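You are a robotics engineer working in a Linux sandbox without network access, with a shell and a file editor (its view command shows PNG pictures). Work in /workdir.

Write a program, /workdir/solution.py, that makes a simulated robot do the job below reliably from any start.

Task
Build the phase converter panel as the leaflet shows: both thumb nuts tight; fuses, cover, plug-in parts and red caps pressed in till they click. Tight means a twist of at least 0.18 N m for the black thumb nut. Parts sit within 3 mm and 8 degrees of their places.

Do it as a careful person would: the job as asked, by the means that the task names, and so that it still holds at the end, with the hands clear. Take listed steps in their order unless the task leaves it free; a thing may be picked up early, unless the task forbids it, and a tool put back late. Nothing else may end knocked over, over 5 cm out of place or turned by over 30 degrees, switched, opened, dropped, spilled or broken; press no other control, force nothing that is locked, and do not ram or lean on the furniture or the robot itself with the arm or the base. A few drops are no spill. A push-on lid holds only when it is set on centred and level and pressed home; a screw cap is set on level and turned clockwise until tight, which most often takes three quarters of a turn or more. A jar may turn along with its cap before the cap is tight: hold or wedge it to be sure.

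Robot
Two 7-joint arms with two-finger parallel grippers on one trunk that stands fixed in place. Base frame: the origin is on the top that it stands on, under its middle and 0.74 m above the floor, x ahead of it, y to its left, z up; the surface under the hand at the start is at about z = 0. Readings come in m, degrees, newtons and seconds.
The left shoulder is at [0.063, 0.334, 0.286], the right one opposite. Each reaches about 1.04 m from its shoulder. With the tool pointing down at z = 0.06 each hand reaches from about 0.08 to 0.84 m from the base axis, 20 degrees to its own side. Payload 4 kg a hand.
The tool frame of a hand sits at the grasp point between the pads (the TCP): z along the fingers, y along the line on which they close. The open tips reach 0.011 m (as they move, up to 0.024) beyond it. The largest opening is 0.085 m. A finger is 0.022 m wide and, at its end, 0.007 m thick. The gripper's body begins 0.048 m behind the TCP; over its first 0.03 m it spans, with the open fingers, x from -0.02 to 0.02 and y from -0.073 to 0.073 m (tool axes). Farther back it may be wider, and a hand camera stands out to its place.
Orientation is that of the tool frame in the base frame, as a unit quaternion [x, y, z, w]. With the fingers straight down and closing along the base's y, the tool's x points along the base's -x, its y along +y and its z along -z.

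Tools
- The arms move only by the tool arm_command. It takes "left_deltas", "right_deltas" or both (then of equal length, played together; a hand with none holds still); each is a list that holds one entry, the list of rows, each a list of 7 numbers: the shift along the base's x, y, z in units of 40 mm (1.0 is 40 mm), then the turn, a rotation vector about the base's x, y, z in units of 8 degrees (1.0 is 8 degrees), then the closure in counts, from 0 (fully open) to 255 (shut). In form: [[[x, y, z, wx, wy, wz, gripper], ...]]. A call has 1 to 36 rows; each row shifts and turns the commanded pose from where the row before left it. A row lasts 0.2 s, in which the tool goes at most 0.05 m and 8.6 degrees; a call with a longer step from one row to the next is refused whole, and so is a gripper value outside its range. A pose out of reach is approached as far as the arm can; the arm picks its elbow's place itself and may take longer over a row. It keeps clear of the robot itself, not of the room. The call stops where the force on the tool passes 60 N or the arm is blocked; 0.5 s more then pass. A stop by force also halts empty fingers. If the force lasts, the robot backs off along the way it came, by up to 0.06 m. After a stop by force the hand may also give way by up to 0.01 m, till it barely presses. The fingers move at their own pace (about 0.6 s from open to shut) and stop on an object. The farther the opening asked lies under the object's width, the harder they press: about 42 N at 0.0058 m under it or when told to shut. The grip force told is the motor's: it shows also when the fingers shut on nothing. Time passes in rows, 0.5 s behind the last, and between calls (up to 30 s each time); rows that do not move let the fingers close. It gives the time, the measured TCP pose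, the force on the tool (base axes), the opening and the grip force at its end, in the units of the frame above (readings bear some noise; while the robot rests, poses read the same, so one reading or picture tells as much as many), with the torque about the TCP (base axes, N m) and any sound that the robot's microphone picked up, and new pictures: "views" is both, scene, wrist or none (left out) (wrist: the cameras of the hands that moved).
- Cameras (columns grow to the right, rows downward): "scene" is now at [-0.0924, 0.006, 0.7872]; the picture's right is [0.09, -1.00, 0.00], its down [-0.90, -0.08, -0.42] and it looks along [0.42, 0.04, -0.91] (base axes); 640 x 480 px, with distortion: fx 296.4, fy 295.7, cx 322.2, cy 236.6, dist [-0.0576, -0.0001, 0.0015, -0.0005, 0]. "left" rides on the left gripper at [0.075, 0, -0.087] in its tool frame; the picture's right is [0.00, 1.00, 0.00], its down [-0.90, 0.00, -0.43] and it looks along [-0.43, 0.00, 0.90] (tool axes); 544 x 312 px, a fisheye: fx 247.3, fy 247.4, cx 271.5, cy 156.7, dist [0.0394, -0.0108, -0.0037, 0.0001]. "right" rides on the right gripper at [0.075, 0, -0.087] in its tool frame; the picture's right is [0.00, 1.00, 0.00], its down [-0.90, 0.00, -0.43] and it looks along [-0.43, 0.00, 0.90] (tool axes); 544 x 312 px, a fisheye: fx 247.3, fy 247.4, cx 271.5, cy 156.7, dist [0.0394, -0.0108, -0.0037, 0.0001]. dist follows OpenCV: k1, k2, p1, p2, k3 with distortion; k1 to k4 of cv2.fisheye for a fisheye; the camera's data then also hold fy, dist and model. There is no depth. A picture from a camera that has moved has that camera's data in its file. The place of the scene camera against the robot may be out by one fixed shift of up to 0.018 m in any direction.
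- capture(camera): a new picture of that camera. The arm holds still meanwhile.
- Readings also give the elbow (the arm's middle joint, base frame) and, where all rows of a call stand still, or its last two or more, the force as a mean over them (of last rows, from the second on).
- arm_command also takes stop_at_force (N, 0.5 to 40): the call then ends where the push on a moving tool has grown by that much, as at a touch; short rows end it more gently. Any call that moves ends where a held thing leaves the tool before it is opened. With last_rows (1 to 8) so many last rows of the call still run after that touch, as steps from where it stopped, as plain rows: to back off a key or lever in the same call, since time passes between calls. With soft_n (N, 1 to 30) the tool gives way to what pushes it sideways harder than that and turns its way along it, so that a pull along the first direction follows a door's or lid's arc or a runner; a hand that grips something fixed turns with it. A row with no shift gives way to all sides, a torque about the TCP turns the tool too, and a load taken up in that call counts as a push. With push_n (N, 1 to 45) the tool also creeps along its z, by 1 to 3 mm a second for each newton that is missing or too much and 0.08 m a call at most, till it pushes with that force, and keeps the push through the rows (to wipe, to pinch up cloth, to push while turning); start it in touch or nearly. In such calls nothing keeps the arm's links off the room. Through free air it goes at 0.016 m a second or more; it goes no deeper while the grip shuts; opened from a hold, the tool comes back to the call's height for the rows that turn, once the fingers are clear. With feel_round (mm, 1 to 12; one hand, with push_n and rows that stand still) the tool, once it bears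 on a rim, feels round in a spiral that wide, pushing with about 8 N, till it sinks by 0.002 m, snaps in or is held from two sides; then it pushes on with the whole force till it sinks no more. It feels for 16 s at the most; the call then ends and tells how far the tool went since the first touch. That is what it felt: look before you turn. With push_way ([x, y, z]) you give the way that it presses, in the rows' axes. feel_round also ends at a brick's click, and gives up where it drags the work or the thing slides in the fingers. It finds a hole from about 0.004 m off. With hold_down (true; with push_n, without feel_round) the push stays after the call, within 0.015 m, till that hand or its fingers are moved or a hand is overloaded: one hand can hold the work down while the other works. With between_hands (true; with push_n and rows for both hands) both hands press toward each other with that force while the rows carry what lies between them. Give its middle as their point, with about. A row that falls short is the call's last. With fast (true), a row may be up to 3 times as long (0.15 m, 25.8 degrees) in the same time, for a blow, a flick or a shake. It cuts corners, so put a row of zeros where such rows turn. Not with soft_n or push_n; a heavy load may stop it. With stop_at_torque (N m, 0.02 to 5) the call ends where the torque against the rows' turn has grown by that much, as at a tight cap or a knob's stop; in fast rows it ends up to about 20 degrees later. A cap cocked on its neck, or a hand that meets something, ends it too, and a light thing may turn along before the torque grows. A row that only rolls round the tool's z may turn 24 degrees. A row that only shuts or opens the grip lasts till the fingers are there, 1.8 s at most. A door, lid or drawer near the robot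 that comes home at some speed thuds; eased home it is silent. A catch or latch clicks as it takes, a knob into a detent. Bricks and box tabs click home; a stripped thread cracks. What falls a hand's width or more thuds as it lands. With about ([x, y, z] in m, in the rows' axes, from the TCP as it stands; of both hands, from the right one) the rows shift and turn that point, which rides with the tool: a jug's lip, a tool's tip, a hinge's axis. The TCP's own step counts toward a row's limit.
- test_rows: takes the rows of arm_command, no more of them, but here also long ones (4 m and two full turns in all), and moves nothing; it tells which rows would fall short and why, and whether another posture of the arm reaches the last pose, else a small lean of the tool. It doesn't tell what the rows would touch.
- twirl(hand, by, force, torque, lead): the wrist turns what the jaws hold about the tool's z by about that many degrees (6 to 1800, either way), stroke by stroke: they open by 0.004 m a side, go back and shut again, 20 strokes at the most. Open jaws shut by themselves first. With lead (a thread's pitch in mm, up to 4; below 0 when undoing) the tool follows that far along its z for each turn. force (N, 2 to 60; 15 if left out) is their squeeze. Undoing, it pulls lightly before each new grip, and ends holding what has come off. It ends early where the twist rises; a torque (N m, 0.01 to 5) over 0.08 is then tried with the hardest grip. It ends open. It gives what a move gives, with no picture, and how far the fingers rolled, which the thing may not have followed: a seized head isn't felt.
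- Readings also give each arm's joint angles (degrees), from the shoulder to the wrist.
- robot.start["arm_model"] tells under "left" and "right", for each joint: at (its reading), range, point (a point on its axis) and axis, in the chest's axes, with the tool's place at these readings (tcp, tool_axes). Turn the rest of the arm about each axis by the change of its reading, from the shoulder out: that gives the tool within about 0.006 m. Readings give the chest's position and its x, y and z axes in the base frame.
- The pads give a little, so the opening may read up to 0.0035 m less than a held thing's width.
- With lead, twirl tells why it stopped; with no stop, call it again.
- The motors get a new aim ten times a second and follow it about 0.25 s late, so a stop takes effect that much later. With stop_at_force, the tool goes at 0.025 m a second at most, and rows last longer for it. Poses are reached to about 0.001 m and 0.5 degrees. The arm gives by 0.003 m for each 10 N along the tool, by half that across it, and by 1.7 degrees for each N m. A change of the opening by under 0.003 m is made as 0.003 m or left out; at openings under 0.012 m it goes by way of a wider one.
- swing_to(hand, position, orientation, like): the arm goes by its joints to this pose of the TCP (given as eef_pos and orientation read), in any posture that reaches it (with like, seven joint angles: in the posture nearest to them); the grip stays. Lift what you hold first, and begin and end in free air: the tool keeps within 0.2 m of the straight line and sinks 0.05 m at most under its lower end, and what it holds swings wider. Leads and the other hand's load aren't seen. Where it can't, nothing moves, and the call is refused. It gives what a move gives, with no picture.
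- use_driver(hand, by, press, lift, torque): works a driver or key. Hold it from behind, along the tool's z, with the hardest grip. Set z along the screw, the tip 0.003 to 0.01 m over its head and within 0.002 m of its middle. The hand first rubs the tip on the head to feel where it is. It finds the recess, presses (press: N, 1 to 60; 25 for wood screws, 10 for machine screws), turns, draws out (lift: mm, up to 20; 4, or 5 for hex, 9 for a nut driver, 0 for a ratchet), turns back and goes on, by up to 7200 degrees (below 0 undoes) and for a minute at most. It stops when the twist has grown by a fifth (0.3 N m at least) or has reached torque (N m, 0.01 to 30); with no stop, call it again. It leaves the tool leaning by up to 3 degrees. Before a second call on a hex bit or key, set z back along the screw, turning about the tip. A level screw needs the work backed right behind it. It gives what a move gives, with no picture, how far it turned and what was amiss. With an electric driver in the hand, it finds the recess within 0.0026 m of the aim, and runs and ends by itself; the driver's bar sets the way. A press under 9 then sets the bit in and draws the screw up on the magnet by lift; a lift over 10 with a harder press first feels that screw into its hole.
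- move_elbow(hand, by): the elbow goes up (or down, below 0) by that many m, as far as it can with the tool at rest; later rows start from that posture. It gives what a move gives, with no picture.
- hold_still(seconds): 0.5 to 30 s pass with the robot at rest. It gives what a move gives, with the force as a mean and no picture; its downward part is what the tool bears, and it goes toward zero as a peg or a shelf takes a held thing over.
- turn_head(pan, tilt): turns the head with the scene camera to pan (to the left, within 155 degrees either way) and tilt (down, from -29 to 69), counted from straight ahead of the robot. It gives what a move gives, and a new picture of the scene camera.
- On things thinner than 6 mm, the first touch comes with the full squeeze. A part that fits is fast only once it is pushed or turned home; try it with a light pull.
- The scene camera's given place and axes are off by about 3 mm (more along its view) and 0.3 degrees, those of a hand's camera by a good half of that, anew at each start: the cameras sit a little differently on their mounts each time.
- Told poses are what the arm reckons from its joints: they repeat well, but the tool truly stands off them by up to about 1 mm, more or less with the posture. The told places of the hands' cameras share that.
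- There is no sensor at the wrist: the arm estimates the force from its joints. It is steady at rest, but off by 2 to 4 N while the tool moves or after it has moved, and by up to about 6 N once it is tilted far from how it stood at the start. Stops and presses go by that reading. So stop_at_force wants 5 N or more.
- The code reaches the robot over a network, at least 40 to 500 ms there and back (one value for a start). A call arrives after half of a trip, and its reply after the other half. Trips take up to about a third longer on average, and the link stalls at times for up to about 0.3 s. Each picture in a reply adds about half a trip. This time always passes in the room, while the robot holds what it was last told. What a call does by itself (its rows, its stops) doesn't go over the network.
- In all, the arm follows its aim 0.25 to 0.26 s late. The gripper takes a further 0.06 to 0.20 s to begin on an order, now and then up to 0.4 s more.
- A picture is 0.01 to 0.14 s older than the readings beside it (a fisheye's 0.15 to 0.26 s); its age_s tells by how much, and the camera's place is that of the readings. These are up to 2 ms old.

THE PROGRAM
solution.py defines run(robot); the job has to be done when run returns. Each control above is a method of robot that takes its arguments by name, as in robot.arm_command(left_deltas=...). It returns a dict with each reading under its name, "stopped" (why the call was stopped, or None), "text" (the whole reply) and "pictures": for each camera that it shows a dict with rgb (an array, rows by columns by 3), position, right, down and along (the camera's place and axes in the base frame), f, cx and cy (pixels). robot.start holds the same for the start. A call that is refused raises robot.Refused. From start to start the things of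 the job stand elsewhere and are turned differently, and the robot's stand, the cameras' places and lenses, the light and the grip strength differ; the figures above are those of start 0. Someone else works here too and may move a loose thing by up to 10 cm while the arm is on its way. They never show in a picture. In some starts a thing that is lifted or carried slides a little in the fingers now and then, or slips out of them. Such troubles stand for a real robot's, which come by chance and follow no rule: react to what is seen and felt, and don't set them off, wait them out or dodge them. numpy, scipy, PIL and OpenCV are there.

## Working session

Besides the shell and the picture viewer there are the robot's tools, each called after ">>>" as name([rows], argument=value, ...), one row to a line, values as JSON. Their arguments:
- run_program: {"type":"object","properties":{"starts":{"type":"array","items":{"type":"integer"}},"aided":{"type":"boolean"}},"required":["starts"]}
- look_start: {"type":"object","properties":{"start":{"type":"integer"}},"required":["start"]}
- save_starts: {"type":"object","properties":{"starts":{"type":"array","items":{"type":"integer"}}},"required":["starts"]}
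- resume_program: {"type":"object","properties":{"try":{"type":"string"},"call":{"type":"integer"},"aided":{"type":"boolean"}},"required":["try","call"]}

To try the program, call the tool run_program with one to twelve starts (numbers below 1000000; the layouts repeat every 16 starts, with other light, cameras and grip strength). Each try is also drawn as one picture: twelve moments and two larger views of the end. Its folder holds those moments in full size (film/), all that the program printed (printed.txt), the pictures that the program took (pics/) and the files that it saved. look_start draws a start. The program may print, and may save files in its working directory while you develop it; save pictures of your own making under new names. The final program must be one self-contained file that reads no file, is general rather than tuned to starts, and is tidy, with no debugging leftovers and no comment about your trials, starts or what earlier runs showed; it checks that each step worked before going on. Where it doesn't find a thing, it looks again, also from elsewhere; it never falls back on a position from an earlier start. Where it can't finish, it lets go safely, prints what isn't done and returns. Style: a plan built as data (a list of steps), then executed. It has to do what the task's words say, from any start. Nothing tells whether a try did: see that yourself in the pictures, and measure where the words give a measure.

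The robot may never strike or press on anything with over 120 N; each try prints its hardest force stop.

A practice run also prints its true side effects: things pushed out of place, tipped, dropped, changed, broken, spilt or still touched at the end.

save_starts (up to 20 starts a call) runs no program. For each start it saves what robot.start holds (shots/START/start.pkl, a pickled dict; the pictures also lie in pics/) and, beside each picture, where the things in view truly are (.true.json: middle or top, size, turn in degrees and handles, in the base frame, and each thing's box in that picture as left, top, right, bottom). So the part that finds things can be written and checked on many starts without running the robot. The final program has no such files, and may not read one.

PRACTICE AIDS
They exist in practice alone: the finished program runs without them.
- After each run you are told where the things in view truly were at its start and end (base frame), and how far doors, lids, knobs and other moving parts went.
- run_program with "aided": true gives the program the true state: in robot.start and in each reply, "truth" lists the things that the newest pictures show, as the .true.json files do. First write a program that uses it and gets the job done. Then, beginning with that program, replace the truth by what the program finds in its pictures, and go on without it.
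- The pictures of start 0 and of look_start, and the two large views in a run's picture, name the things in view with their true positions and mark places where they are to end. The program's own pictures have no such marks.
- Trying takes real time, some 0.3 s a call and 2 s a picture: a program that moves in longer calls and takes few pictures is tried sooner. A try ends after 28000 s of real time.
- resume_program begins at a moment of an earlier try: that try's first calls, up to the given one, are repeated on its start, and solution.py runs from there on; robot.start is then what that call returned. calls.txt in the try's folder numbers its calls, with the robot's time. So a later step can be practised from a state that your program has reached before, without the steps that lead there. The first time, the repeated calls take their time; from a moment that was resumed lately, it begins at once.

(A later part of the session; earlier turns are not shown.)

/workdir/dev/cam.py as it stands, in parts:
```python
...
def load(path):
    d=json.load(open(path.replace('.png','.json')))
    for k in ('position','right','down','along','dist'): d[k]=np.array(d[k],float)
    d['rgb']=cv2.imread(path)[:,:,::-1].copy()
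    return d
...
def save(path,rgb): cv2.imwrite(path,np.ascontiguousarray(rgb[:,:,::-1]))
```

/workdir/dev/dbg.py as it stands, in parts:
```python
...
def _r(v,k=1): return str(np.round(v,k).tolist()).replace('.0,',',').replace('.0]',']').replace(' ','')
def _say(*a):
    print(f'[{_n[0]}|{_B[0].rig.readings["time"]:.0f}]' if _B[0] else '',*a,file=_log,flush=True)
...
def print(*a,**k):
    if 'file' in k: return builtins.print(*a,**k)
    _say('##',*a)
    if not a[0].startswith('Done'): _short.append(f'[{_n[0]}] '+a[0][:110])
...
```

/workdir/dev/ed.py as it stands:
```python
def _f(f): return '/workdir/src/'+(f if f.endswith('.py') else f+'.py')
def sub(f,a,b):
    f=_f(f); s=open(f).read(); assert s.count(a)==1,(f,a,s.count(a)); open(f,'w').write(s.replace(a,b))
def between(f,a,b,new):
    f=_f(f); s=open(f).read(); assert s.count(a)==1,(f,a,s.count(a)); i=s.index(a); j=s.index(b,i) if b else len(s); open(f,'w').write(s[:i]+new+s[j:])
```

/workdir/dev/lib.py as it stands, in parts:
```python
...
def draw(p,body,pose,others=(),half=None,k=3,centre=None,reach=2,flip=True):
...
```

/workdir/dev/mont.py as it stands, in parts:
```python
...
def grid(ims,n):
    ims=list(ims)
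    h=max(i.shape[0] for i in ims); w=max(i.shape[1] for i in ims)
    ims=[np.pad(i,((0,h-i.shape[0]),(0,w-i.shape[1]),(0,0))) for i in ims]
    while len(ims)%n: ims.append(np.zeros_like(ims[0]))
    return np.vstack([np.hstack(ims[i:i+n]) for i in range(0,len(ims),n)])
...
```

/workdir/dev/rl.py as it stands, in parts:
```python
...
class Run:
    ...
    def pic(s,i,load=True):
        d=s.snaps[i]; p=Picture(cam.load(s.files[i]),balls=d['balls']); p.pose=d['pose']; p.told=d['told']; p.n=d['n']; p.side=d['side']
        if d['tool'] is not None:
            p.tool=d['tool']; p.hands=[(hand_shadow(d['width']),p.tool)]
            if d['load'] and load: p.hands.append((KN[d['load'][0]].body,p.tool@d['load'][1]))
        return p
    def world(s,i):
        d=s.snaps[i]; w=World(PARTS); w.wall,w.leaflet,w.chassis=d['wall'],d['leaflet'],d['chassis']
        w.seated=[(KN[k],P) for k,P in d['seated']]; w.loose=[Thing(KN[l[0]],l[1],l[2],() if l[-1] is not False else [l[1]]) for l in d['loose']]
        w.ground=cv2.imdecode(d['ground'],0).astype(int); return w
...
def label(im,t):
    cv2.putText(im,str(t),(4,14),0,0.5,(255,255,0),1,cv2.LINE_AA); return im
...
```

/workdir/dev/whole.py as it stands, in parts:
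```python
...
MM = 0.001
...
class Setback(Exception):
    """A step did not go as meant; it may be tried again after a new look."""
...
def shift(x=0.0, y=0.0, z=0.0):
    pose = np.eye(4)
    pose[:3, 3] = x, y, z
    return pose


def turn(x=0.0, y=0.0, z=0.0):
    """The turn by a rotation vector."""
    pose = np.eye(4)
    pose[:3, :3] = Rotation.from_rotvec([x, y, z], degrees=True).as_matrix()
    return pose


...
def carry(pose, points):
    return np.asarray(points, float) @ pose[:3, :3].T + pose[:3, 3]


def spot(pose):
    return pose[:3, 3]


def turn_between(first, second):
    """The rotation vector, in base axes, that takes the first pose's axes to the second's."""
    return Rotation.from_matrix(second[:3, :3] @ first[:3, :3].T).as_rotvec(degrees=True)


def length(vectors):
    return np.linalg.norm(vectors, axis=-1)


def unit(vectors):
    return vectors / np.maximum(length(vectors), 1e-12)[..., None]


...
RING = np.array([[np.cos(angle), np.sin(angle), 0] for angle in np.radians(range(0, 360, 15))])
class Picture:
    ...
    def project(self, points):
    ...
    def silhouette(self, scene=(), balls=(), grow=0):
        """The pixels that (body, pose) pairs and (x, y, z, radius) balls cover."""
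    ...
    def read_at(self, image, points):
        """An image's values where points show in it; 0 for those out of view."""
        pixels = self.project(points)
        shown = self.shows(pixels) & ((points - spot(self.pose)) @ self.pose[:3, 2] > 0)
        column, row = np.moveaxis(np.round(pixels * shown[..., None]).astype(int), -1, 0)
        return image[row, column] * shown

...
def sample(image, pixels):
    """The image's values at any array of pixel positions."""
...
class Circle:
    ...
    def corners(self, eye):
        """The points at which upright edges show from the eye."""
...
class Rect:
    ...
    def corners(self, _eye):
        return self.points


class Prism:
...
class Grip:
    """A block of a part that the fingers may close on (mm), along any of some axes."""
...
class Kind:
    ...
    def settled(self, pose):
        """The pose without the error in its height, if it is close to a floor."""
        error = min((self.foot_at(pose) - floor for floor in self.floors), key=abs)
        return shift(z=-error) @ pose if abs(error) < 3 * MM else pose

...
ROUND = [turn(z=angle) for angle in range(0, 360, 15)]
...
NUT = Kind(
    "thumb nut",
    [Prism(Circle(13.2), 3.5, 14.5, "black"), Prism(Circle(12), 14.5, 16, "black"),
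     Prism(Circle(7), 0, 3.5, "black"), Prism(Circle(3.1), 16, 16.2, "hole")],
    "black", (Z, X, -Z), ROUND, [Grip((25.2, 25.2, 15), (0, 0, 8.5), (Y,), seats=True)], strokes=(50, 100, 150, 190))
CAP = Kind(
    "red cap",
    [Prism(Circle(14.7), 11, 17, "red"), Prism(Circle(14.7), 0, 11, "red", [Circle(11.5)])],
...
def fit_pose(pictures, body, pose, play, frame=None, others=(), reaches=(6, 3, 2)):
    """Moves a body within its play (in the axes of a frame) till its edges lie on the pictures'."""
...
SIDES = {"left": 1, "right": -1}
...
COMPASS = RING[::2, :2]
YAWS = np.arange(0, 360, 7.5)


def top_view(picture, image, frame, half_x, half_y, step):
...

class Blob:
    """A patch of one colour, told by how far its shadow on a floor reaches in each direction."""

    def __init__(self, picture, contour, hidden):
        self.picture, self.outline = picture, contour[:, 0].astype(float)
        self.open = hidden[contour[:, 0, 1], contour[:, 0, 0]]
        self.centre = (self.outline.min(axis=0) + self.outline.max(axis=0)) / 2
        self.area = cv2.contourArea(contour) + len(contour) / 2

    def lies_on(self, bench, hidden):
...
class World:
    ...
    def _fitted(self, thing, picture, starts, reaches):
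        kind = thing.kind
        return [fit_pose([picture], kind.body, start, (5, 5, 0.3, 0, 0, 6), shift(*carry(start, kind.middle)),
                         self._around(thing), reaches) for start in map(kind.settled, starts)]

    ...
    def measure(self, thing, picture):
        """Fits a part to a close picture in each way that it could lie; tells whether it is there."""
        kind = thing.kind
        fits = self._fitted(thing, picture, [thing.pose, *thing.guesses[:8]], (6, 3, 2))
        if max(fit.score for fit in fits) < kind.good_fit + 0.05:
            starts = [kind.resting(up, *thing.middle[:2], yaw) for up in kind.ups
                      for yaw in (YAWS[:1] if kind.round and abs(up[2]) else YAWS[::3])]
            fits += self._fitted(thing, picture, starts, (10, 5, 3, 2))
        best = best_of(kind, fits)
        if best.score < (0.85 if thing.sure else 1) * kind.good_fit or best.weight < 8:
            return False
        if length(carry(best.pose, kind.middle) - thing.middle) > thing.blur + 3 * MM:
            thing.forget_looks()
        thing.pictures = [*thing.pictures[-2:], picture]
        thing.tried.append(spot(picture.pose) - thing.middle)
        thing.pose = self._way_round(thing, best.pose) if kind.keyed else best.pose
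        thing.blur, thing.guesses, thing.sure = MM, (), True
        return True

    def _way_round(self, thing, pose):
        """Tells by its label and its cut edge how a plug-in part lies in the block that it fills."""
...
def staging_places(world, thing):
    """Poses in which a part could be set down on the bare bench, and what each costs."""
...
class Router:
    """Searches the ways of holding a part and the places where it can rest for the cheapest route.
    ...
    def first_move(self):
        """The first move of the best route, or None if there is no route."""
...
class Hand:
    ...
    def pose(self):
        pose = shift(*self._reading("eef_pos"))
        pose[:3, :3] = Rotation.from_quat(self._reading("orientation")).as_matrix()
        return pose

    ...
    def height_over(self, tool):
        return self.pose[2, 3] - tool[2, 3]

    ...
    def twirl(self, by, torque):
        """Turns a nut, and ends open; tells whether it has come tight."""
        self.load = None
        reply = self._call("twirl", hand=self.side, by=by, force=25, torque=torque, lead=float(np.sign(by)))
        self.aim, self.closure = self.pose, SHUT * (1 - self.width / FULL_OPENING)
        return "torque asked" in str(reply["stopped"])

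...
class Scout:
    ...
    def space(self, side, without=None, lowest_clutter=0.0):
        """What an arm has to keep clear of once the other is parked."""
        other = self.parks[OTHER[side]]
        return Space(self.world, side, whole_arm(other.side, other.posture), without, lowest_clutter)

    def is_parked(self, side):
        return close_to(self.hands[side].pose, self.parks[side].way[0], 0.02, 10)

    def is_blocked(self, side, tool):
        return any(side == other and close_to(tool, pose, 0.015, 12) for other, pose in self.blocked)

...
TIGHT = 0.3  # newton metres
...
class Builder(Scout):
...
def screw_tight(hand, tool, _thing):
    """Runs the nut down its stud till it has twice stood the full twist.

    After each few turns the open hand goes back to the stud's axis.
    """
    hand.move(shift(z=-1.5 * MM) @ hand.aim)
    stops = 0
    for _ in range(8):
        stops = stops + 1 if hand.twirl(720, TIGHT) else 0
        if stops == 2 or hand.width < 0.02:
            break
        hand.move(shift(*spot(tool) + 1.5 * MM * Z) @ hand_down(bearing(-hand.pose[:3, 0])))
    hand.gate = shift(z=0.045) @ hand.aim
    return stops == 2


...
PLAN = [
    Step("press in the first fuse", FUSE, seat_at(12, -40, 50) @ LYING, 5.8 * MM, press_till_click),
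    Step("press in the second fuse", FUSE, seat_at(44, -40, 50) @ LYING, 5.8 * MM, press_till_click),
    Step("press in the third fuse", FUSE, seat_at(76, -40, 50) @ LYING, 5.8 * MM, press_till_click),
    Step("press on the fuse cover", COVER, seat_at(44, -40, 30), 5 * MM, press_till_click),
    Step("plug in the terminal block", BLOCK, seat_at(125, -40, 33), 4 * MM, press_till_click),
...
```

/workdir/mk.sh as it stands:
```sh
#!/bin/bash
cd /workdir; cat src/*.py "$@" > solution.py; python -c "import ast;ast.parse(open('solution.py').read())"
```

```bash
cd /workdir/dev; python - <<'E'
from rl import *
rows=pickle.load(open('nutrows.pkl','rb')); rad=np.arange(3,13.1,.5)
def ring(v,a,b): return v[(rad>=a)&(rad<=b)].mean(axis=0)
def sm(d,k=2): return sum(np.roll(d,j) for j in range(-k,k+1))/(2*k+1)
bend=lambda v:np.abs(sm((ring(v,9,9.5)-ring(v,7,7.5))-(ring(v,7,7.5)-ring(v,5.5,6)))).mean()
U=sorted([(bend(v),a) for inv,a,v in rows if not inv],key=lambda t:-t[0])[:8]
ims=[]
for b,a in U:
    p=Run(a[0],a[1]).pic(a[2],load=False); ims.append(label(draw(p,NUT.body,a[6],half=36,k=5,centre=carry(a[6],NUT.middle)),f'{a[1]} {a[3]} {b:.3f}'))
R=Run(31,224); over=shift(z=.016)@turn(x=180)
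def body(h,r,c): return [Prism(Circle(13.2),c,14.5,'black'),Prism(Circle(12),14.5,16,'black'),Prism(Circle(r),0,c,'black'),Prism(Circle(3.1),16,16.2,'hole')]+[Prism(Circle(3.6),-.2,0,'hole')]*h
for inv,a,v in rows:
    if inv and a[3]<630:
        p=R.pic(a[2],load=False); s=f'{a[3]} up {a[7]:.2f} |'
        for B in (NUT.body,body(1,7,3.5),body(1,8.3,3.5),body(1,8.3,5),body(1,8.3,6)):
            f=fit_pose([p],B,a[6]@over,(3,3,1,0,0,0),None,[],(6,3,2)); s+=f' {f.score:.2f}/{f.weight:.0f} {np.round((carry(f.pose,NUT.middle)-carry(a[6],NUT.middle))*1000,1).tolist()}'
        print(s)
        if a[3] in (540,549,576,586):
            B=body(1,8.3,5); f=fit_pose([p],B,a[6]@over,(3,3,1,0,0,0),None,[],(6,3,2)); ims.append(label(draw(p,B,f.pose,half=36,k=5,centre=carry(a[6],NUT.middle)),a[3]))
save('/workdir/pics/a.png',grid(ims,4))
E
```

```text
256 up 0.84 | 0.90/41 [1.0, -0.2, 0.0] 0.91/48 [1.0, -0.2, 0.0] 0.90/49 [1.1, -0.2, 0.0] 0.84/50 [1.3, -0.2, 0.3] 0.75/53 [1.5, -0.3, 0.4]
540 up 0.86 | 0.92/48 [0.4, -0.1, 0.2] 0.92/56 [0.3, -0.1, 0.2] 0.92/56 [0.3, -0.1, 0.2] 0.84/59 [0.6, -0.1, 0.5] 0.77/59 [0.7, -0.1, 0.8]
549 up 0.70 | 0.73/48 [-0.7, 0.1, 0.6] 0.66/57 [-0.7, 0.1, 0.5] 0.64/58 [-0.9, 0.2, 0.5] 0.60/62 [0.0, 0.0, 2.9] 0.54/64 [0.6, -0.1, 4.2]
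576 up 0.83 | 0.81/69 [0.6, -0.1, 0.3] 0.81/77 [0.6, -0.1, 0.2] 0.78/78 [0.6, -0.2, 0.2] 0.69/78 [0.7, -0.2, 1.2] 0.57/76 [1.1, -0.4, 1.4]
586 up 0.68 | 0.74/47 [-0.6, -0.2, 0.6] 0.67/56 [-0.6, -0.2, 0.5] 0.64/57 [-0.9, -0.3, 0.5] 0.59/61 [0.1, -0.0, 3.0] 0.51/62 [0.5, 0.2, 4.0]
612 up 0.80 | 0.82/67 [0.6, 0.1, 0.2] 0.80/75 [0.6, 0.2, 0.2] 0.77/76 [0.7, 0.2, 0.2] 0.69/77 [0.8, 0.2, 1.1] 0.57/76 [1.2, 0.3, 1.3]
622 up 0.70 | 0.73/48 [-0.6, -0.2, 0.6] 0.67/57 [-0.6, -0.2, 0.6] 0.64/58 [-0.9, -0.3, 0.5] 0.60/62 [0.1, 0.1, 3.0] 0.53/64 [0.6, 0.3, 4.1]
```

View /workdir/pics/a.png

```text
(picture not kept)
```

```bash
cd /workdir/dev; grep -c nut_way_up ../src/*.py | grep -v ":0"; python - <<'E'
from ed import *
sub('d_models','''    "black", (Z, X, -Z), ROUND, [Grip((25.2, 25.2, 15), (0, 0, 8.5), (Y,), seats=True)], strokes=(50, 100, 150, 190))
''','''    "black", (Z, X, -Z), ROUND, [Grip((25.2, 25.2, 15), (0, 0, 8.5), (Y,), seats=True)], strokes=(50, 100, 150, 190))
NUT_OVER = shift(*NUT.middle) @ turn(x=180) @ shift(*-NUT.middle)
''')
sub('g_find','''class Blob:
''','''def nut_way_round(picture, pose):
    """A nut's pose, turned over if the face in view says so: its top is flat, its underside has a hub."""
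    facing = unit(spot(picture.pose) - spot(pose)) @ pose[:3, 2]
    top_in_view = pose if facing > 0 else pose @ NUT_OVER
    radii = MM * np.array([[5.5, 6], [7, 7.5], [9, 9.5]])
    rings = carry(top_in_view, radii[..., None, None] * RING + NUT.corners[1, 2] * Z)
    if abs(facing) < 0.5 or not picture.read_at(~picture.silhouette(picture.hands), rings).all():
        return pose
    shade = cv2.GaussianBlur(np.log(picture.rgb.mean(axis=2) + 8), (0, 0), 0.5)
    inner, middle, outer = sample(shade, picture.project(rings)).mean(axis=1)
    bend = np.abs(gaussian_filter(inner - 2 * middle + outer, 1.5, mode="wrap")).mean()
    return top_in_view @ NUT_OVER if bend > HUB_BEND else top_in_view


class Blob:
''')
sub('g_find','''YAWS = np.arange(0, 360, 7.5)
''','''YAWS = np.arange(0, 360, 7.5)
HUB_BEND = 0.06  # by which a nut's brightness bends at the edge of its hub, at the least
''')
sub('h_world','''        thing.pose = self._way_round(thing, best.pose) if kind.keyed else best.pose
''','''        pose = nut_way_round(picture, best.pose) if kind is NUT else best.pose
        thing.pose = self._way_round(thing, pose) if kind.keyed else pose
''')
sub('m_builder','''    After each few turns the open hand goes back to the stud's axis.
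    """
''','''    After each few turns the open hand goes back to the stud's axis.
    """
    if hand.height_over(tool) < 3 * MM:
        hand.load.held = hand.load.held @ NUT_OVER
        raise Setback("the thumb nut slides down its stud, so it is upside down")
''')
E
python - <<'E'
from rl import *
rows=pickle.load(open('nutrows.pkl','rb'))
from collections import Counter
C=Counter(); runs={}
for inv,a,v in rows:
    if a[4]: continue
    R=runs.get(a[:2]) or Run(a[0],a[1]); runs[a[:2]]=R
    p=R.pic(a[2],load=False)
    for start in (a[6],a[6]@NUT_OVER):
        f=fit_pose([p],NUT.body,start,(3,3,.3,0,0,0),None,[],(6,3,2))
        r=nut_way_round(p,f.pose); key=(bool(inv),'from up' if start is a[6] else 'from down','undecided' if r is f.pose and nut_way_round(p,f.pose@NUT_OVER)[2,2]*r[2,2]<0 else 'up' if r[2,2]>0 else 'down'); C[key]+=1
        if key[2]!='undecided' and (r[2,2]<0)!=inv: print('wrong',a[:6],key)
print(C)
E
cat > flip.py <<'E'


# ---- flip test: each nut is first truly turned over, then the real program has to cope ----
_lie=[False]; _nwr=nut_way_round; _bend=[]
def nut_way_round(picture,pose):
    r=_nwr(picture,pose); undecided=r is pose and length(turn_between(_nwr(picture,pose@NUT_OVER),r))>90
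    _say('  NUTFACE','undecided' if undecided else '',_r(pose[:3,2],2),'->',_r(r[:3,2],2),'lie' if _lie[0] else '')
    if _blind[0] and not _lie[0]: return pose if pose[2,2]>-.5 else pose@NUT_OVER
    return r
_blind=[False]
_gf=gaussian_filter
def gaussian_filter(a,s,**k):
    r=_gf(a,s,**k)
    if k.get('mode')=='wrap' and not (_bend and _bend[-1]==_n[0]): _bend.append(_n[0]); _say('  BEND %.3f'%np.abs(r).mean())
    return r
_nm=Builder.next_move
def _next(s,thing,seat):
    if _lie[0] and seat is not None and thing.kind is NUT:
        if thing.pose[2,2]<-.9 and thing.pictures:
            _lie[0]=False; _say('## FLIPPED'); s.world.loose[:]=[t for t in s.world.loose if t.kind is not NUT or t is thing]
        else:
            places,costs=staging_places(s.world,thing); k=[i for i,P in enumerate(places) if P[2,2]<-.9]
            sur=lambda side,tool,at_hand:(np.inf if s.is_blocked(side,tool) else 0) if not at_hand else s.is_parked(side)+(3*(length(turn_between(s.hands[side].pose,tool))>12) if s.poised==(side,thing) else 3)
            spaces={side:s.space(side,thing,0.0) for side in SIDES}
            want=[places[i] for i in k],[costs[i] for i in k]
            if thing.pose[2,2]>.9:
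                k=[i for i,P in enumerate(places) if abs(P[2,2])<.1]; want=[places[i] for i in k],[costs[i] for i in k]
            return Router(spaces,thing,want,None,sur).first_move()
    return _nm(s,thing,seat)
Builder.next_move=_next
_fd=Builder.find
Builder.find=lambda s,kind:sorted(_fd(s,kind),key=lambda t:t.pose[2,2])[:1]
def _short_screw(hand,tool,thing):
    if hand.height_over(tool)<3*MM:
        _blind[0]=False
        return screw_tight(hand,tool,thing)
    _say('## ON STUD at %.1f'%(hand.height_over(tool)/MM)); hand.twirl(720,TIGHT); hand.gate=shift(z=.045)@hand.aim; return True
_co=Builder.carry_out
def _carry(s,step):
    _lie[0]=True; _blind[0]='second' in step.words; step.fasten=_short_screw
    _co(s,step)
Builder.carry_out=_carry
_parts=[s.kind for s in PLAN]
_bi=Builder.__init__
Builder.__init__=lambda s,robot,parts:_bi(s,robot,_parts)
PLAN[:]=[s for s in PLAN if s.kind is NUT]
E
cd ..; ./mk.sh dev/dbg.py dev/flip.py
```

```text
wrong (27, 78, 27, 183, False, np.float64(0.21129879397897497)) (False, 'from down', 'down')
wrong (27, 78, 39, 286, False, np.float64(0.2678292738533593)) (False, 'from down', 'down')
wrong (29, 201, 8, 25, False, np.float64(0.25887494135601913)) (False, 'from down', 'down')
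wrong (29, 201, 25, 171, False, np.float64(0.2636719553538348)) (False, 'from down', 'down')
wrong (29, 201, 53, 363, False, np.float64(0.24781395289792188)) (False, 'from down', 'down')
wrong (29, 202, 26, 190, False, np.float64(0.22334982278193025)) (False, 'from down', 'down')
wrong (29, 202, 42, 329, False, np.float64(0.21568432686494654)) (False, 'from down', 'down')
wrong (29, 204, 27, 198, False, np.float64(0.2574910441295408)) (False, 'from down', 'down')
wrong (29, 204, 73, 564, False, np.float64(0.22255753951139487)) (False, 'from down', 'down')
wrong (29, 205, 20, 119, False, np.float64(0.24240476972901423)) (False, 'from down', 'down')
wrong (29, 205, 317, 1153, False, np.float64(0.255960946928374)) (False, 'from down', 'down')
wrong (29, 206, 24, 149, False, np.float64(0.25857538550779896)) (False, 'from down', 'down')
wrong (29, 206, 27, 180, False, np.float64(0.20832629081282775)) (False, 'from down', 'down')
wrong (29, 206, 40, 286, False, np.float64(0.26571688771294427)) (False, 'from down', 'down')
wrong (29, 209, 11, 59, False, np.float64(0.26656619309998636)) (False, 'from down', 'down')
wrong (29, 209, 32, 253, False, np.float64(0.2579005417904569)) (False, 'from down', 'down')
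wrong (29, 209, 34, 275, False, np.float64(0.20292581062676407)) (False, 'from down', 'down')
wrong (29, 210, 8, 26, False, np.float64(0.26705774076720556)) (False, 'from down', 'down')
wrong (29, 210, 24, 160, False, np.float64(0.26530272248958153)) (False, 'from down', 'down')
wrong (29, 210, 26, 166, False, np.float64(0.26548928128881816)) (False, 'from down', 'down')
wrong (29, 210, 44, 306, False, np.float64(0.24041965995311193)) (False, 'from down', 'down')
wrong (29, 211, 8, 26, False, np.float64(0.26498374287745946)) (False, 'from down', 'down')
wrong (29, 211, 12, 55, False, np.float64(0.26445377077981785)) (False, 'from down', 'down')
wrong (30, 212, 73, 491, False, np.float64(0.22497524833405957)) (False, 'from down', 'down')
wrong (30, 214, 26, 189, False, np.float64(0.2318593987454162)) (False, 'from down', 'down')
wrong (30, 214, 34, 247, False, np.float64(0.22798447333095487)) (False, 'from down', 'down')
wrong (30, 214, 35, 249, False, np.float64(0.2572162888890028)) (False, 'from down', 'down')
wrong (30, 214, 37, 273, False, np.float64(0.23882320288096887)) (False, 'from down', 'down')
wrong (30, 214, 50, 370, False, np.float64(0.24052276652739543)) (False, 'from down', 'down')
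wrong (30, 216, 10, 48, False, np.float64(0.2542353130791553)) (False, 'from down', 'down')
wrong (30, 217, 8, 25, False, np.float64(0.25859215584279505)) (False, 'from down', 'down')
wrong (30, 217, 37, 272, False, np.float64(0.251996203672433)) (False, 'from down', 'down')
wrong (30, 217, 59, 434, False, np.float64(0.25503405227940046)) (False, 'from down', 'down')
wrong (30, 218, 37, 277, False, np.float64(0.25660415522979463)) (False, 'from down', 'down')
wrong (30, 218, 44, 325, False, np.float64(0.19023385689605216)) (False, 'from down', 'down')
wrong (30, 219, 26, 172, False, np.float64(0.2582054045883811)) (False, 'from down', 'down')
wrong (30, 220, 69, 543, False, np.float64(0.22133494734896472)) (False, 'from down', 'down')
wrong (30, 221, 12, 54, False, np.float64(0.2543559052993946)) (False, 'from down', 'down')
wrong (30, 221, 21, 124, False, np.float64(0.24465217014741503)) (False, 'from down', 'down')
wrong (30, 221, 37, 250, False, np.float64(0.245290438268292)) (False, 'from down', 'down')
wrong (30, 221, 41, 267, False, np.float64(0.26595471181200386)) (False, 'from down', 'down')
wrong (30, 222, 26, 181, False, np.float64(0.21735171983400078)) (False, 'from down', 'down')
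wrong (30, 222, 39, 291, False, np.float64(0.26997359791243297)) (False, 'from down', 'down')
wrong (30, 223, 26, 178, False, np.float64(0.212806797642244)) (False, 'from down', 'down')
wrong (31, 224, 70, 540, False, np.float64(0.24910936468953035)) (False, 'from down', 'down')
wrong (31, 225, 12, 63, False, np.float64(0.2639362054446891)) (False, 'from down', 'down')
wrong (31, 225, 38, 292, False, np.float64(0.19996869698863268)) (False, 'from down', 'down')
wrong (31, 225, 47, 347, False, np.float64(0.24382259338612747)) (False, 'from down', 'down')
wrong (31, 226, 8, 26, False, np.float64(0.2679299589942144)) (False, 'from down', 'down')
wrong (31, 226, 28, 177, False, np.float64(0.26332909527010606)) (False, 'from down', 'down')
wrong (31, 226, 30, 183, False, np.float64(0.26293696686637413)) (False, 'from down', 'down')
wrong (31, 226, 32, 189, False, np.float64(0.2629872178726021)) (False, 'from down', 'down')
wrong (31, 226, 34, 205, False, np.float64(0.2594827236219268)) (False, 'from down', 'down')
wrong (31, 226, 47, 322, False, np.float64(0.22874230642016494)) (False, 'from down', 'down')
wrong (31, 227, 8, 26, False, np.float64(0.26943619559566523)) (False, 'from down', 'down')
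wrong (31, 227, 11, 50, False, np.float64(0.2654692969808342)) (False, 'from down', 'down')
wrong (31, 228, 63, 467, False, np.float64(0.22538982032767474)) (False, 'from down', 'down')
wrong (31, 230, 29, 196, False, np.float64(0.23331371624715175)) (False, 'from down', 'down')
wrong (31, 230, 36, 249, False, np.float64(0.23057797222203358)) (False, 'from down', 'down')
wrong (31, 230, 37, 251, False, np.float64(0.2597139316547039)) (False, 'from down', 'down')
wrong (31, 230, 38, 260, False, np.float64(0.2560131142182984)) (False, 'from down', 'down')
wrong (31, 231, 44, 322, False, np.float64(0.2552057668128814)) (False, 'from down', 'down')
wrong (31, 237, 12, 55, False, np.float64(0.2489433963328232)) (False, 'from down', 'down')
wrong (31, 237, 38, 251, False, np.float64(0.2534238966975731)) (False, 'from down', 'down')
wrong (31, 238, 26, 183, False, np.float64(0.21614232045742882)) (False, 'from down', 'down')
wrong (31, 238, 33, 251, False, np.float64(0.21058176948044613)) (False, 'from down', 'down')
wrong (31, 238, 37, 288, False, np.float64(0.26829956780834985)) (False, 'from down', 'down')
Counter({(False, 'from up', 'up'): 302, (False, 'from down', 'up'): 235, (False, 'from down', 'down'): 67, (True, 'from up', 'down'): 13, (True, 'from down', 'down'): 13, (False, 'from up', 'undecided'): 12, (False, 'from down', 'undecided'): 12})
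```

```bash
cd /workdir/dev; python - <<'E'
from ed import *
between('g_find','def nut_way_round(','class Blob:','''def nut_way_round(picture, pose, fitted):
    """A nut's pose, turned over if the face in view says so: its top is flat, its underside has a hub."""
    facing = unit(spot(picture.pose) - spot(pose)) @ pose[:3, 2]
    top_in_view = pose if facing > 0 else fitted(pose @ NUT_OVER)
    radii = MM * np.array([[5.5, 6], [7, 7.5], [9, 9.5]])
    rings = carry(top_in_view, radii[..., None, None] * RING + NUT.corners[1, 2] * Z)
    if abs(facing) < 0.5 or not picture.read_at(~picture.silhouette(picture.hands), rings).all():
        return pose
    shade = cv2.GaussianBlur(np.log(picture.rgb.mean(axis=2) + 8), (0, 0), 0.5)
    inner, middle, outer = sample(shade, picture.project(rings)).mean(axis=1)
    bend = np.abs(gaussian_filter(inner - 2 * middle + outer, 1.5, mode="wrap")).mean()
    return fitted(top_in_view @ NUT_OVER) if bend > HUB_BEND else top_in_view


''')
sub('h_world','''        pose = nut_way_round(picture, best.pose) if kind is NUT else best.pose
        thing.pose = self._way_round(thing, pose) if kind.keyed else pose
''','''        thing.pose = self._way_round(thing, best.pose) if kind.keyed else best.pose
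        if kind is NUT:
            thing.pose = nut_way_round(picture, best.pose,
                                       lambda pose: self._fitted(thing, picture, [pose], (6, 3, 2))[0].pose)
''')
sub('../dev/flip','''def nut_way_round(picture,pose):
    r=_nwr(picture,pose); undecided=r is pose and length(turn_between(_nwr(picture,pose@NUT_OVER),r))>90
    _say('  NUTFACE','undecided' if undecided else '',_r(pose[:3,2],2)''','''def nut_way_round(picture,pose,fitted):
    r=_nwr(picture,pose,fitted)
    _say('  NUTFACE',_r(pose[:3,2],2)''')
E
python - <<'E'
from rl import *
import whole
rows=pickle.load(open('nutrows.pkl','rb'))
from collections import Counter
C=Counter(); runs={}; B={}
_gf=whole.gaussian_filter; last=[None]
def gf(a,s,**k):
    r=_gf(a,s,**k); last[0]=np.abs(r).mean(); return r
whole.gaussian_filter=gf
for inv,a,v in rows:
    if a[4]: continue
    R=runs.get(a[:2]) or Run(a[0],a[1]); runs[a[:2]]=R
    p=R.pic(a[2],load=False)
    fitted=lambda P:fit_pose([p],NUT.body,NUT.settled(P),(5,5,.3,0,0,6),shift(*carry(P,NUT.middle)),[],(6,3,2)).pose
    for start in (a[6],a[6]@NUT_OVER):
        last[0]=None; r=nut_way_round(p,fitted(start),fitted); key=(bool(inv),'from up' if start is a[6] else 'from down','undecided' if last[0] is None else 'up' if r[2,2]>0 else 'down'); C[key]+=1
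        if last[0] is not None: B.setdefault(key[:2],[]).append(last[0])
print(C)
for k,v in B.items(): print(k,np.round(np.percentile(v,[0,50,99,100]),3))
E
cd ..; ./mk.sh dev/dbg.py dev/flip.py
```

```text
Counter({(False, 'from up', 'up'): 302, (False, 'from down', 'up'): 301, (False, 'from down', 'undecided'): 13, (True, 'from up', 'down'): 13, (True, 'from down', 'down'): 13, (False, 'from up', 'undecided'): 12})
(False, 'from up') [0.002 0.011 0.035 0.05 ]
(False, 'from down') [0.002 0.011 0.033 0.043]
(True, 'from up') [0.108 0.182 0.205 0.206]
(True, 'from down') [0.108 0.182 0.205 0.206]
```

```bash
cd /workdir; for s in 227:676 230:499; do f=runs/031_start${s%:*}/log.txt; n=$(grep -n "Trying again: the red cap" $f | head -1 | cut -d: -f1); sed -n "$((n-42)),$((n+32))p" $f | grep -v "path" | cut -c1-220; echo ------; done
```

```text
[573|1700]   push True 1.5:3 1.4:6 1.4:10 1.3:14 1.2:18 1.1:22 0.2:24
[577|1704]   seated True 0.78/76 d[-0.1,1,-1.1] r[-0.8,-1,0] chassis 0.78/275 d[-0.2,0.1,-0] r[0,0,0]
[577|1704] ## Done: press on the second red cap.
[577|1704] == press on the third red cap 1724s
[577|1704]  plan red cap ('left', 0, '0.0', 'seat') 0.2s
[577|1704]  travel right [116,-645,380] lean 0 q [-80,1,0,92,0,87,90] cost 0.0
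[579|1713]  travel left [450,456,127] lean 0 q [18,27,0,109,-0,44,-147] cost 0.0
[583|1720]   measure True red cap [449,455,8] up[0, 0, 1] z-42 moved [-0.5,-0.7,-0] best 0.94/71 of 9 doubts 0 []
[583|1720]  plan red cap ('left', 0, '0.0', 'seat') 0.2s
[587|1729]   down False d[0.1,0.2,0.1] r[0.1,-0,0.1] F 1.5
[589|1732]   took 29.2 29.4
[589|1732]  travel left [342,-36,177] lean 0 q [-52,28,0,95,-0,57,9] cost 0.0
[591|1741]   in hand 0.13 0.17/48 d[0,0,0] r[0,0,0]
[591|1741]   chassis 0.64/191 d[-0.6,0.1,-0] r[0,0,-0]
[594|1746]   down False d[-0.4,0.1,-0.8] r[0.1,-0.1,0] F 0.6
[595|1747]    ! arm_command stopped in row 2 (left hand): TOUCHi None 
[595|1747]   touch True d[0.2,-0.6,8.7] r[0.1,-0.1,0] [-51,31,-2,98,1,51,8]
[595|1747]   entered True d[0.2,-0.6,4.7] r[0.1,-0.1,0] [-51,31,-2,98,1,51,8]
[605|1759]   push False 4.7:0 4.7:4 4.7:7 4.6:12 4.6:15 4.6:18 4.5:22 4.5:26 4.5:30 4.4:34 4.3:37
[607|1777]   FEEL d[0.8,-0.6,0.3] r[-0.1,0.2,0.3] 6.8
[618|1790]   push False 4.7:-0 4.4:10 4.2:14 4.1:17 3.9:20 3.8:26 3.7:30 3.6:30 3.6:36 3.5:39 3.5:43 3.5:47
[619|1792]  travel left [342,-36,177] lean 0 q [-52,28,0,95,-0,57,9] cost 0.0
[621|1794]   in hand 0.07 0.16/48 d[0,0,0] r[0,0,0]
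[621|1794]   chassis 0.64/198 d[-0,-0,-0] r[0,0,0]
[624|1798]   down False d[-0.3,-0.2,0.1] r[-0.3,-0.2,0.2] F 2.5
[625|1800]    ! arm_command stopped in row 2 (left hand): TOUCHi None 
[625|1800]   touch True d[0.2,-0.2,7.8] r[-0.3,-0.2,0.2] [-51,31,-1,98,1,50,8]
[625|1800]   entered True d[0.2,-0.2,3.8] r[-0.3,-0.2,0.2] [-51,31,-1,98,1,50,8]
[636|1812]   push False 3.8:2 3.8:6 3.8:9 3.8:13 3.7:17 3.7:21 3.7:25 3.6:29 3.6:33 3.6:37 3.6:41 3.6:44
[638|1831]   FEEL d[0.7,-0.5,0.5] r[-0.1,-0.1,0.5] 10.5
[647|1842]   push False 3.9:2 4.0:11 4.0:15 4.0:20 4.0:24 3.9:27 3.9:31 3.9:34 3.8:38 3.8:42
[648|1843]  travel left [342,-36,177] lean 0 q [-52,28,0,95,-0,57,9] cost 0.0
[650|1845]   in hand 0.11 0.16/47 d[0,0,0] r[0,0,0]
[650|1845]   chassis 0.64/200 d[-0,-0,-0] r[0,0,-0]
[653|1849]   down False d[-0.1,0.3,-0.5] r[0.1,-0.1,0.2] F 2.3
[654|1851]    ! arm_command stopped in row 2 (left hand): TOUCHi None 
[654|1851]   touch True d[0.1,-0,7.8] r[0.1,-0.1,0.2] [-51,31,-1,98,1,51,8]
[654|1851]   entered True d[0.1,-0,3.8] r[0.1,-0.1,0.2] [-51,31,-1,98,1,51,8]
[665|1864]   push False 3.8:2 3.7:6 3.8:10 3.7:14 3.7:18 3.7:21 3.7:25 3.7:29 3.7:33 3.6:37 3.6:41 3.6:45
[667|1882]   FEEL d[0.3,0.5,0.6] r[-0.2,0.1,-0.9] 8.200000000000001
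[675|1891]   push False 3.8:2 4.1:12 4.1:16 4.1:19 4.1:24 4.1:26 4.1:29 4.1:35 4.0:38
[676|1892] ## Trying again: the red cap does not go into its place.
[676|1892]  travel left [385,335,127] lean 0 q [-29,22,39,124,-21,40,-141] cost 1.0
[679|1903]   in hand 0.00 0.10/50 d[0,0,0] r[0,0,0]
[682|1910]   down False d[-0.4,-0,-0.3] r[-0.2,0.3,-0.2] F 3.5
[685|1915]  plan red cap ('left', 0, '1.0', 'seat') 0.3s
[685|1915]  travel left [385,335,127] lean 0 q [-29,22,39,124,-21,40,-141] cost 1.0
[688|1918]   measure True red cap [383,334,15] up[1, 0, 0] z-104 moved [0,0,0] best 0.90/50 of 9 doubts 0 []
[688|1918]  plan red cap ('left', 42, '4.3', 'red cap [440,395,9] up[0, 0, 1] z-16') 0.9s
[688|1918]  travel left [363,251,127] lean 42 q [-66,36,26,119,27,53,-140] cost 4.3
[690|1924]   measure True red cap [383,334,15] up[1, 0, 0] z-104 moved [0.2,0.1,0] best 0.92/62 of 1 doubts 0 []
[690|1924]  plan red cap ('left', 42, '4.3', 'red cap [385,335,8] up[0, 0, 1] z-105') 0.6s
[694|1934]   down False d[-0.3,0.3,-0] r[-0.2,-0.1,0.2] F 3.8
[696|1936]   took 29.2 29.4
[696|1936]  travel left [452,402,127] lean 48 q [23,56,0,70,-16,99,-18] cost 0.1
[700|1949]   in hand 0.92 0.93/63 d[-0.6,0.3,-0.3] r[-0.1,0.2,0.1]
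[703|1957]    ! arm_command stopped in row 6 (left hand): TOUCHi None 
[703|1957]   down True d[-0.4,-0.2,4] r[-0.2,0.1,-0.2] F 2.5
[706|1961]  plan red cap ('left', 0, '1.0', 'seat') 0.2s
[706|1961]  travel left [385,335,127] lean 0 q [1,18,0,124,0,38,-44] cost 1.0
[710|1969]   measure True red cap [385,335,9] up[0, 0, 1] z-113 moved [0,0,0] best 0.83/71 of 9 doubts 0 []
[710|1969]  plan red cap ('left', 0, '1.0', 'seat') 0.2s
[710|1969]  travel left [385,335,127] lean 0 q [31,22,-39,124,21,40,-67] cost 1.0
[712|1973]   measure True red cap [385,335,9] up[0, 0, 1] z-117 moved [0,-0,0] best 0.85/71 of 1 doubts 0 []
[712|1973]  plan red cap ('left', 0, '1.0', 'seat') 0.2s
[716|1981]   down False d[-0.3,-0.2,-0.3] r[-0,0,0] F 2.0
[718|1984]   took 29.2 29.4
[718|1984]  travel left [342,-36,177] lean 0 q [-52,28,0,95,-0,57,9] cost 0.0
[721|1991]   in hand 0.85 0.77/49 d[-0.3,0.1,0.8] r[-0.2,0.2,-0]
[721|1991]   chassis 0.75/201 d[0.1,0,-0] r[0,0,-0]
------
[433|1226]  travel left [441,-180,127] lean 0 q [-53,54,0,55,0,72,142] cost 0.0
[436|1234]   measure True thumb nut [442,-182,8] up[0, 0, 1] z-70 moved [0,0,0] best 0.80/65 of 9 doubts 0 []
[436|1234]  plan thumb nut ('left', 0, '0.0', 'seat') 0.2s
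[440|1242]   down False d[-0.4,0.2,-0.3] r[0.1,0.2,0.2] F -1.1
[442|1245]   took 25.6 25.2
[442|1245]  travel left [326,-15,176] lean 0 q [-52,25,0,100,-0,55,-62] cost 0.0
[445|1259]   in hand 0.45 0.80/58 d[-0.6,0,-0.9] r[0.1,-0.2,-0]
[445|1259]   chassis 0.63/366 d[-0.9,1.2,-0] r[0,-0,0]
[448|1263]   down False d[-0.5,-0.1,-0.1] r[0,0.1,0.1] F 0.1
[449|1264]    ! arm_command stopped in row 1 (left hand): TOUCHi None 
[449|1264]   touch True d[0.2,-0.5,11.4] r[0,-0.1,0.1] [-53,28,1,103,-0,48,-61]
[449|1264]   entered True d[0.2,-0.5,7.4] r[0,-0.1,0.1] [-53,28,1,103,-0,48,-61]
[451|1315]   twirl False d[-0.6,0.2,-2.5] r[-1.3,0.8,179.7] 720.0 [-22,37,-46,103,33,54,88] z 134.6 w 37.6
[453|1377]   twirl False d[-0.4,0.2,-1.7] r[-0.6,-0.5,-0.1] 720.0 [-22,37,-45,104,33,52,88] z 129.7 w 37.6
[455|1439]   twirl False d[0,0.4,-1.6] r[-0.3,-0.6,0.5] 720.0 [-23,37,-45,104,33,52,88] z 129.2 w 37.6
[457|1452]    ! twirl the twist at the wrist rose to the torque asked for None 
[457|1452]   twirl True d[0.1,-0.5,-0.3] r[0,-0.1,-11.1] 1.0 [-21,38,-48,103,34,55,98] z 131.0 w 37.6
[459|1466]    ! twirl the twist at the wrist rose to the torque asked for None 
[459|1466]   twirl True d[0.1,-0.1,-0.1] r[-0,-0.1,-2.3] 1.0 [-21,39,-49,103,35,55,100] z 130.8 w 37.6
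[461|1468]   seated True 0.78/80 d[0.5,-0.4,1.7] r[-0.2,-0.3,0] chassis 0.80/328 d[0.1,-0.3,0] r[0,0,-0]
[461|1468] ## Done: screw the second thumb nut tight.
[461|1468] == press on the first red cap 1431s
[461|1468]  plan red cap ('left', 0, '0.0', 'seat') 0.3s
[461|1468]  travel left [453,148,127] lean 0 q [-25,29,0,104,0,46,110] cost 0.0
[465|1476]   measure True red cap [454,147,8] up[0, 0, 1] z53 moved [0.2,-0.7,-0.1] best 0.92/68 of 9 doubts 0 []
[465|1476]  plan red cap ('left', 0, '0.0', 'seat') 0.2s
[469|1484]   down False d[0,-0.1,-0.1] r[0.2,0.2,0] F -1.5
[471|1487]   took 29.5 29.4
[471|1487]  travel left [341,141,177] lean 0 q [-34,14,0,117,-0,49,32] cost 0.0
[473|1493]   in hand 0.04 0.76/52 d[-1.1,-0,0.1] r[-0.1,0.1,0]
[473|1493]   chassis 0.71/259 d[0.8,-0.6,0] r[-0,0,-0]
[476|1498]   down False d[-0.2,0.3,-0.3] r[-0.1,0,0] F -0.2
[477|1499]    ! arm_command stopped in row 1 (left hand): TOUCHi None 
[477|1499]   touch True d[0.4,-0.1,13.3] r[-0.1,0,0] [-34,18,-0,120,0,42,32]
[479|1510]    ! arm_command stopped in row 2 (left hand): it sank and bears again, or is held from two sides; the commanded pose is now th None 
[479|1510]   FEEL d[-0.7,0.8,-4.7] r[-1.6,-1.6,-1.1] 0.8
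[479|1510]   entered True d[-0.3,0.7,4.6] r[-1.7,-1.6,-1.1] [-32,18,-1,123,0,38,33]
[489|1522]   push False 9.4:-2 4.6:5 4.5:10 4.5:15 4.2:20 4.1:24 3.8:28 2.8:29 1.6:30 -0.9:31 -2.6:31
[494|1529]    ! arm_command stopped in row 1 (left hand): TOUCHi None 
[494|1529]   touch True d[-0.4,0.1,10.1] r[0.1,0.4,0.2] [-32,17,-2,119,0,44,31]
[498|1534]   push False 7.1:-1 6.9:3 6.7:7 6.3:10 5.8:14
[499|1535] ## Trying again: the red cap is not fast in its place.
[499|1535]  plan red cap ('left', 0, '3.3', 'seat') 1.4s
[499|1535]  travel left [341,140,177] lean 0 q [-34,14,0,117,-0,49,17] cost 3.3
[502|1541]   measure True red cap [341,140,114] up[0, 0, 1] z-10 moved [-0.4,0.3,0.1] best 0.58/78 of 19 doubts 0 []
[502|1541]  plan red cap ('left', 0, '3.4', 'seat') 0.2s
[506|1547]   down False d[-0.4,0.3,-0.1] r[0,0.1,0] F 0.2
[509|1552]   took 29.2 29.4
[509|1552]  travel left [341,140,177] lean 0 q [-34,14,0,117,-0,49,32] cost 0.0
[511|1554]   in hand 0.08 0.81/50 d[-1.2,0.1,-2.4] r[0.1,-0.1,-0]
[511|1554]   chassis 0.77/246 d[-0.5,0.1,0] r[-0,0,-0.3]
[514|1559]   down False d[-0.1,0.2,-0.2] r[-0.2,-0.1,0.1] F -1.4
[515|1560]    ! arm_command stopped in row 1 (left hand): TOUCHi None 
[515|1560]   touch True d[0.3,0.1,10.6] r[-0.2,0.1,0.1] [-31,19,-3,120,1,40,31]
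[517|1567]    ! arm_command stopped in row 2 (left hand): it sank and bears again, or is held from two sides; the commanded pose is now th None 
[517|1567]   FEEL d[-1,1.5,-4.9] r[0.8,0.2,0.1] -0.20000000000000018
[517|1567]   entered True d[-0.7,1.6,1.7] r[0.6,0.2,0.2] [-32,20,-3,121,2,40,30]
[529|1581]   push False 6.8:-1 1.7:4 1.6:9 1.6:14 1.5:19 1.5:24 0.1:26 -1.8:26 -1.8:29 -1.9:34 -1.9:39 -1.9:44 -1.9:49
[534|1589]    ! arm_command stopped in row 2 (left hand): TOUCHi None 
[534|1589]   touch True d[0.2,0.1,3.9] r[-0.1,-0.1,0.2] [-31,17,-4,120,2,43,30]
[539|1595]    ! arm_command None snap 
[539|1595]   push True 0.9:1 0.8:5 0.7:10 0.5:14 0.4:19 -0.5:22
[541|1597]   seated True 0.66/66 d[-0.2,1.4,-0.1] r[-1,-0.4,-0] chassis 0.72/294 d[0.3,0,0] r[-0,0,0.3]
[541|1597] ## Done: press on the first red cap.
[541|1597] == press on the second red cap 1735s
[541|1597]  plan red cap ('right', 0, '0.0', 'seat') 0.2s
[541|1597]  travel left [116,645,380] lean 0 q [80,1,-0,92,0,87,-90] cost 0.0
[543|1606]  travel right [248,327,127] lean 0 q [74,62,0,36,-0,82,-121] cost 0.0
[548|1623]   measure True red cap [249,327,9] up[0, 0, 1] z29 moved [-0,-0,-0] best 0.92/69 of 9 doubts 0 []
[548|1623]  plan red cap ('right', 0, '0.0', 'seat') 0.3s
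[552|1632]   down False d[0.2,-0.7,-0.1] r[-0.3,0.2,-0.2] F 0.3
[554|1635]   took 29.2 29.4
[554|1635]  travel right [336,88,177] lean 0 q [57,33,0,87,0,61,122] cost 0.0
------
```

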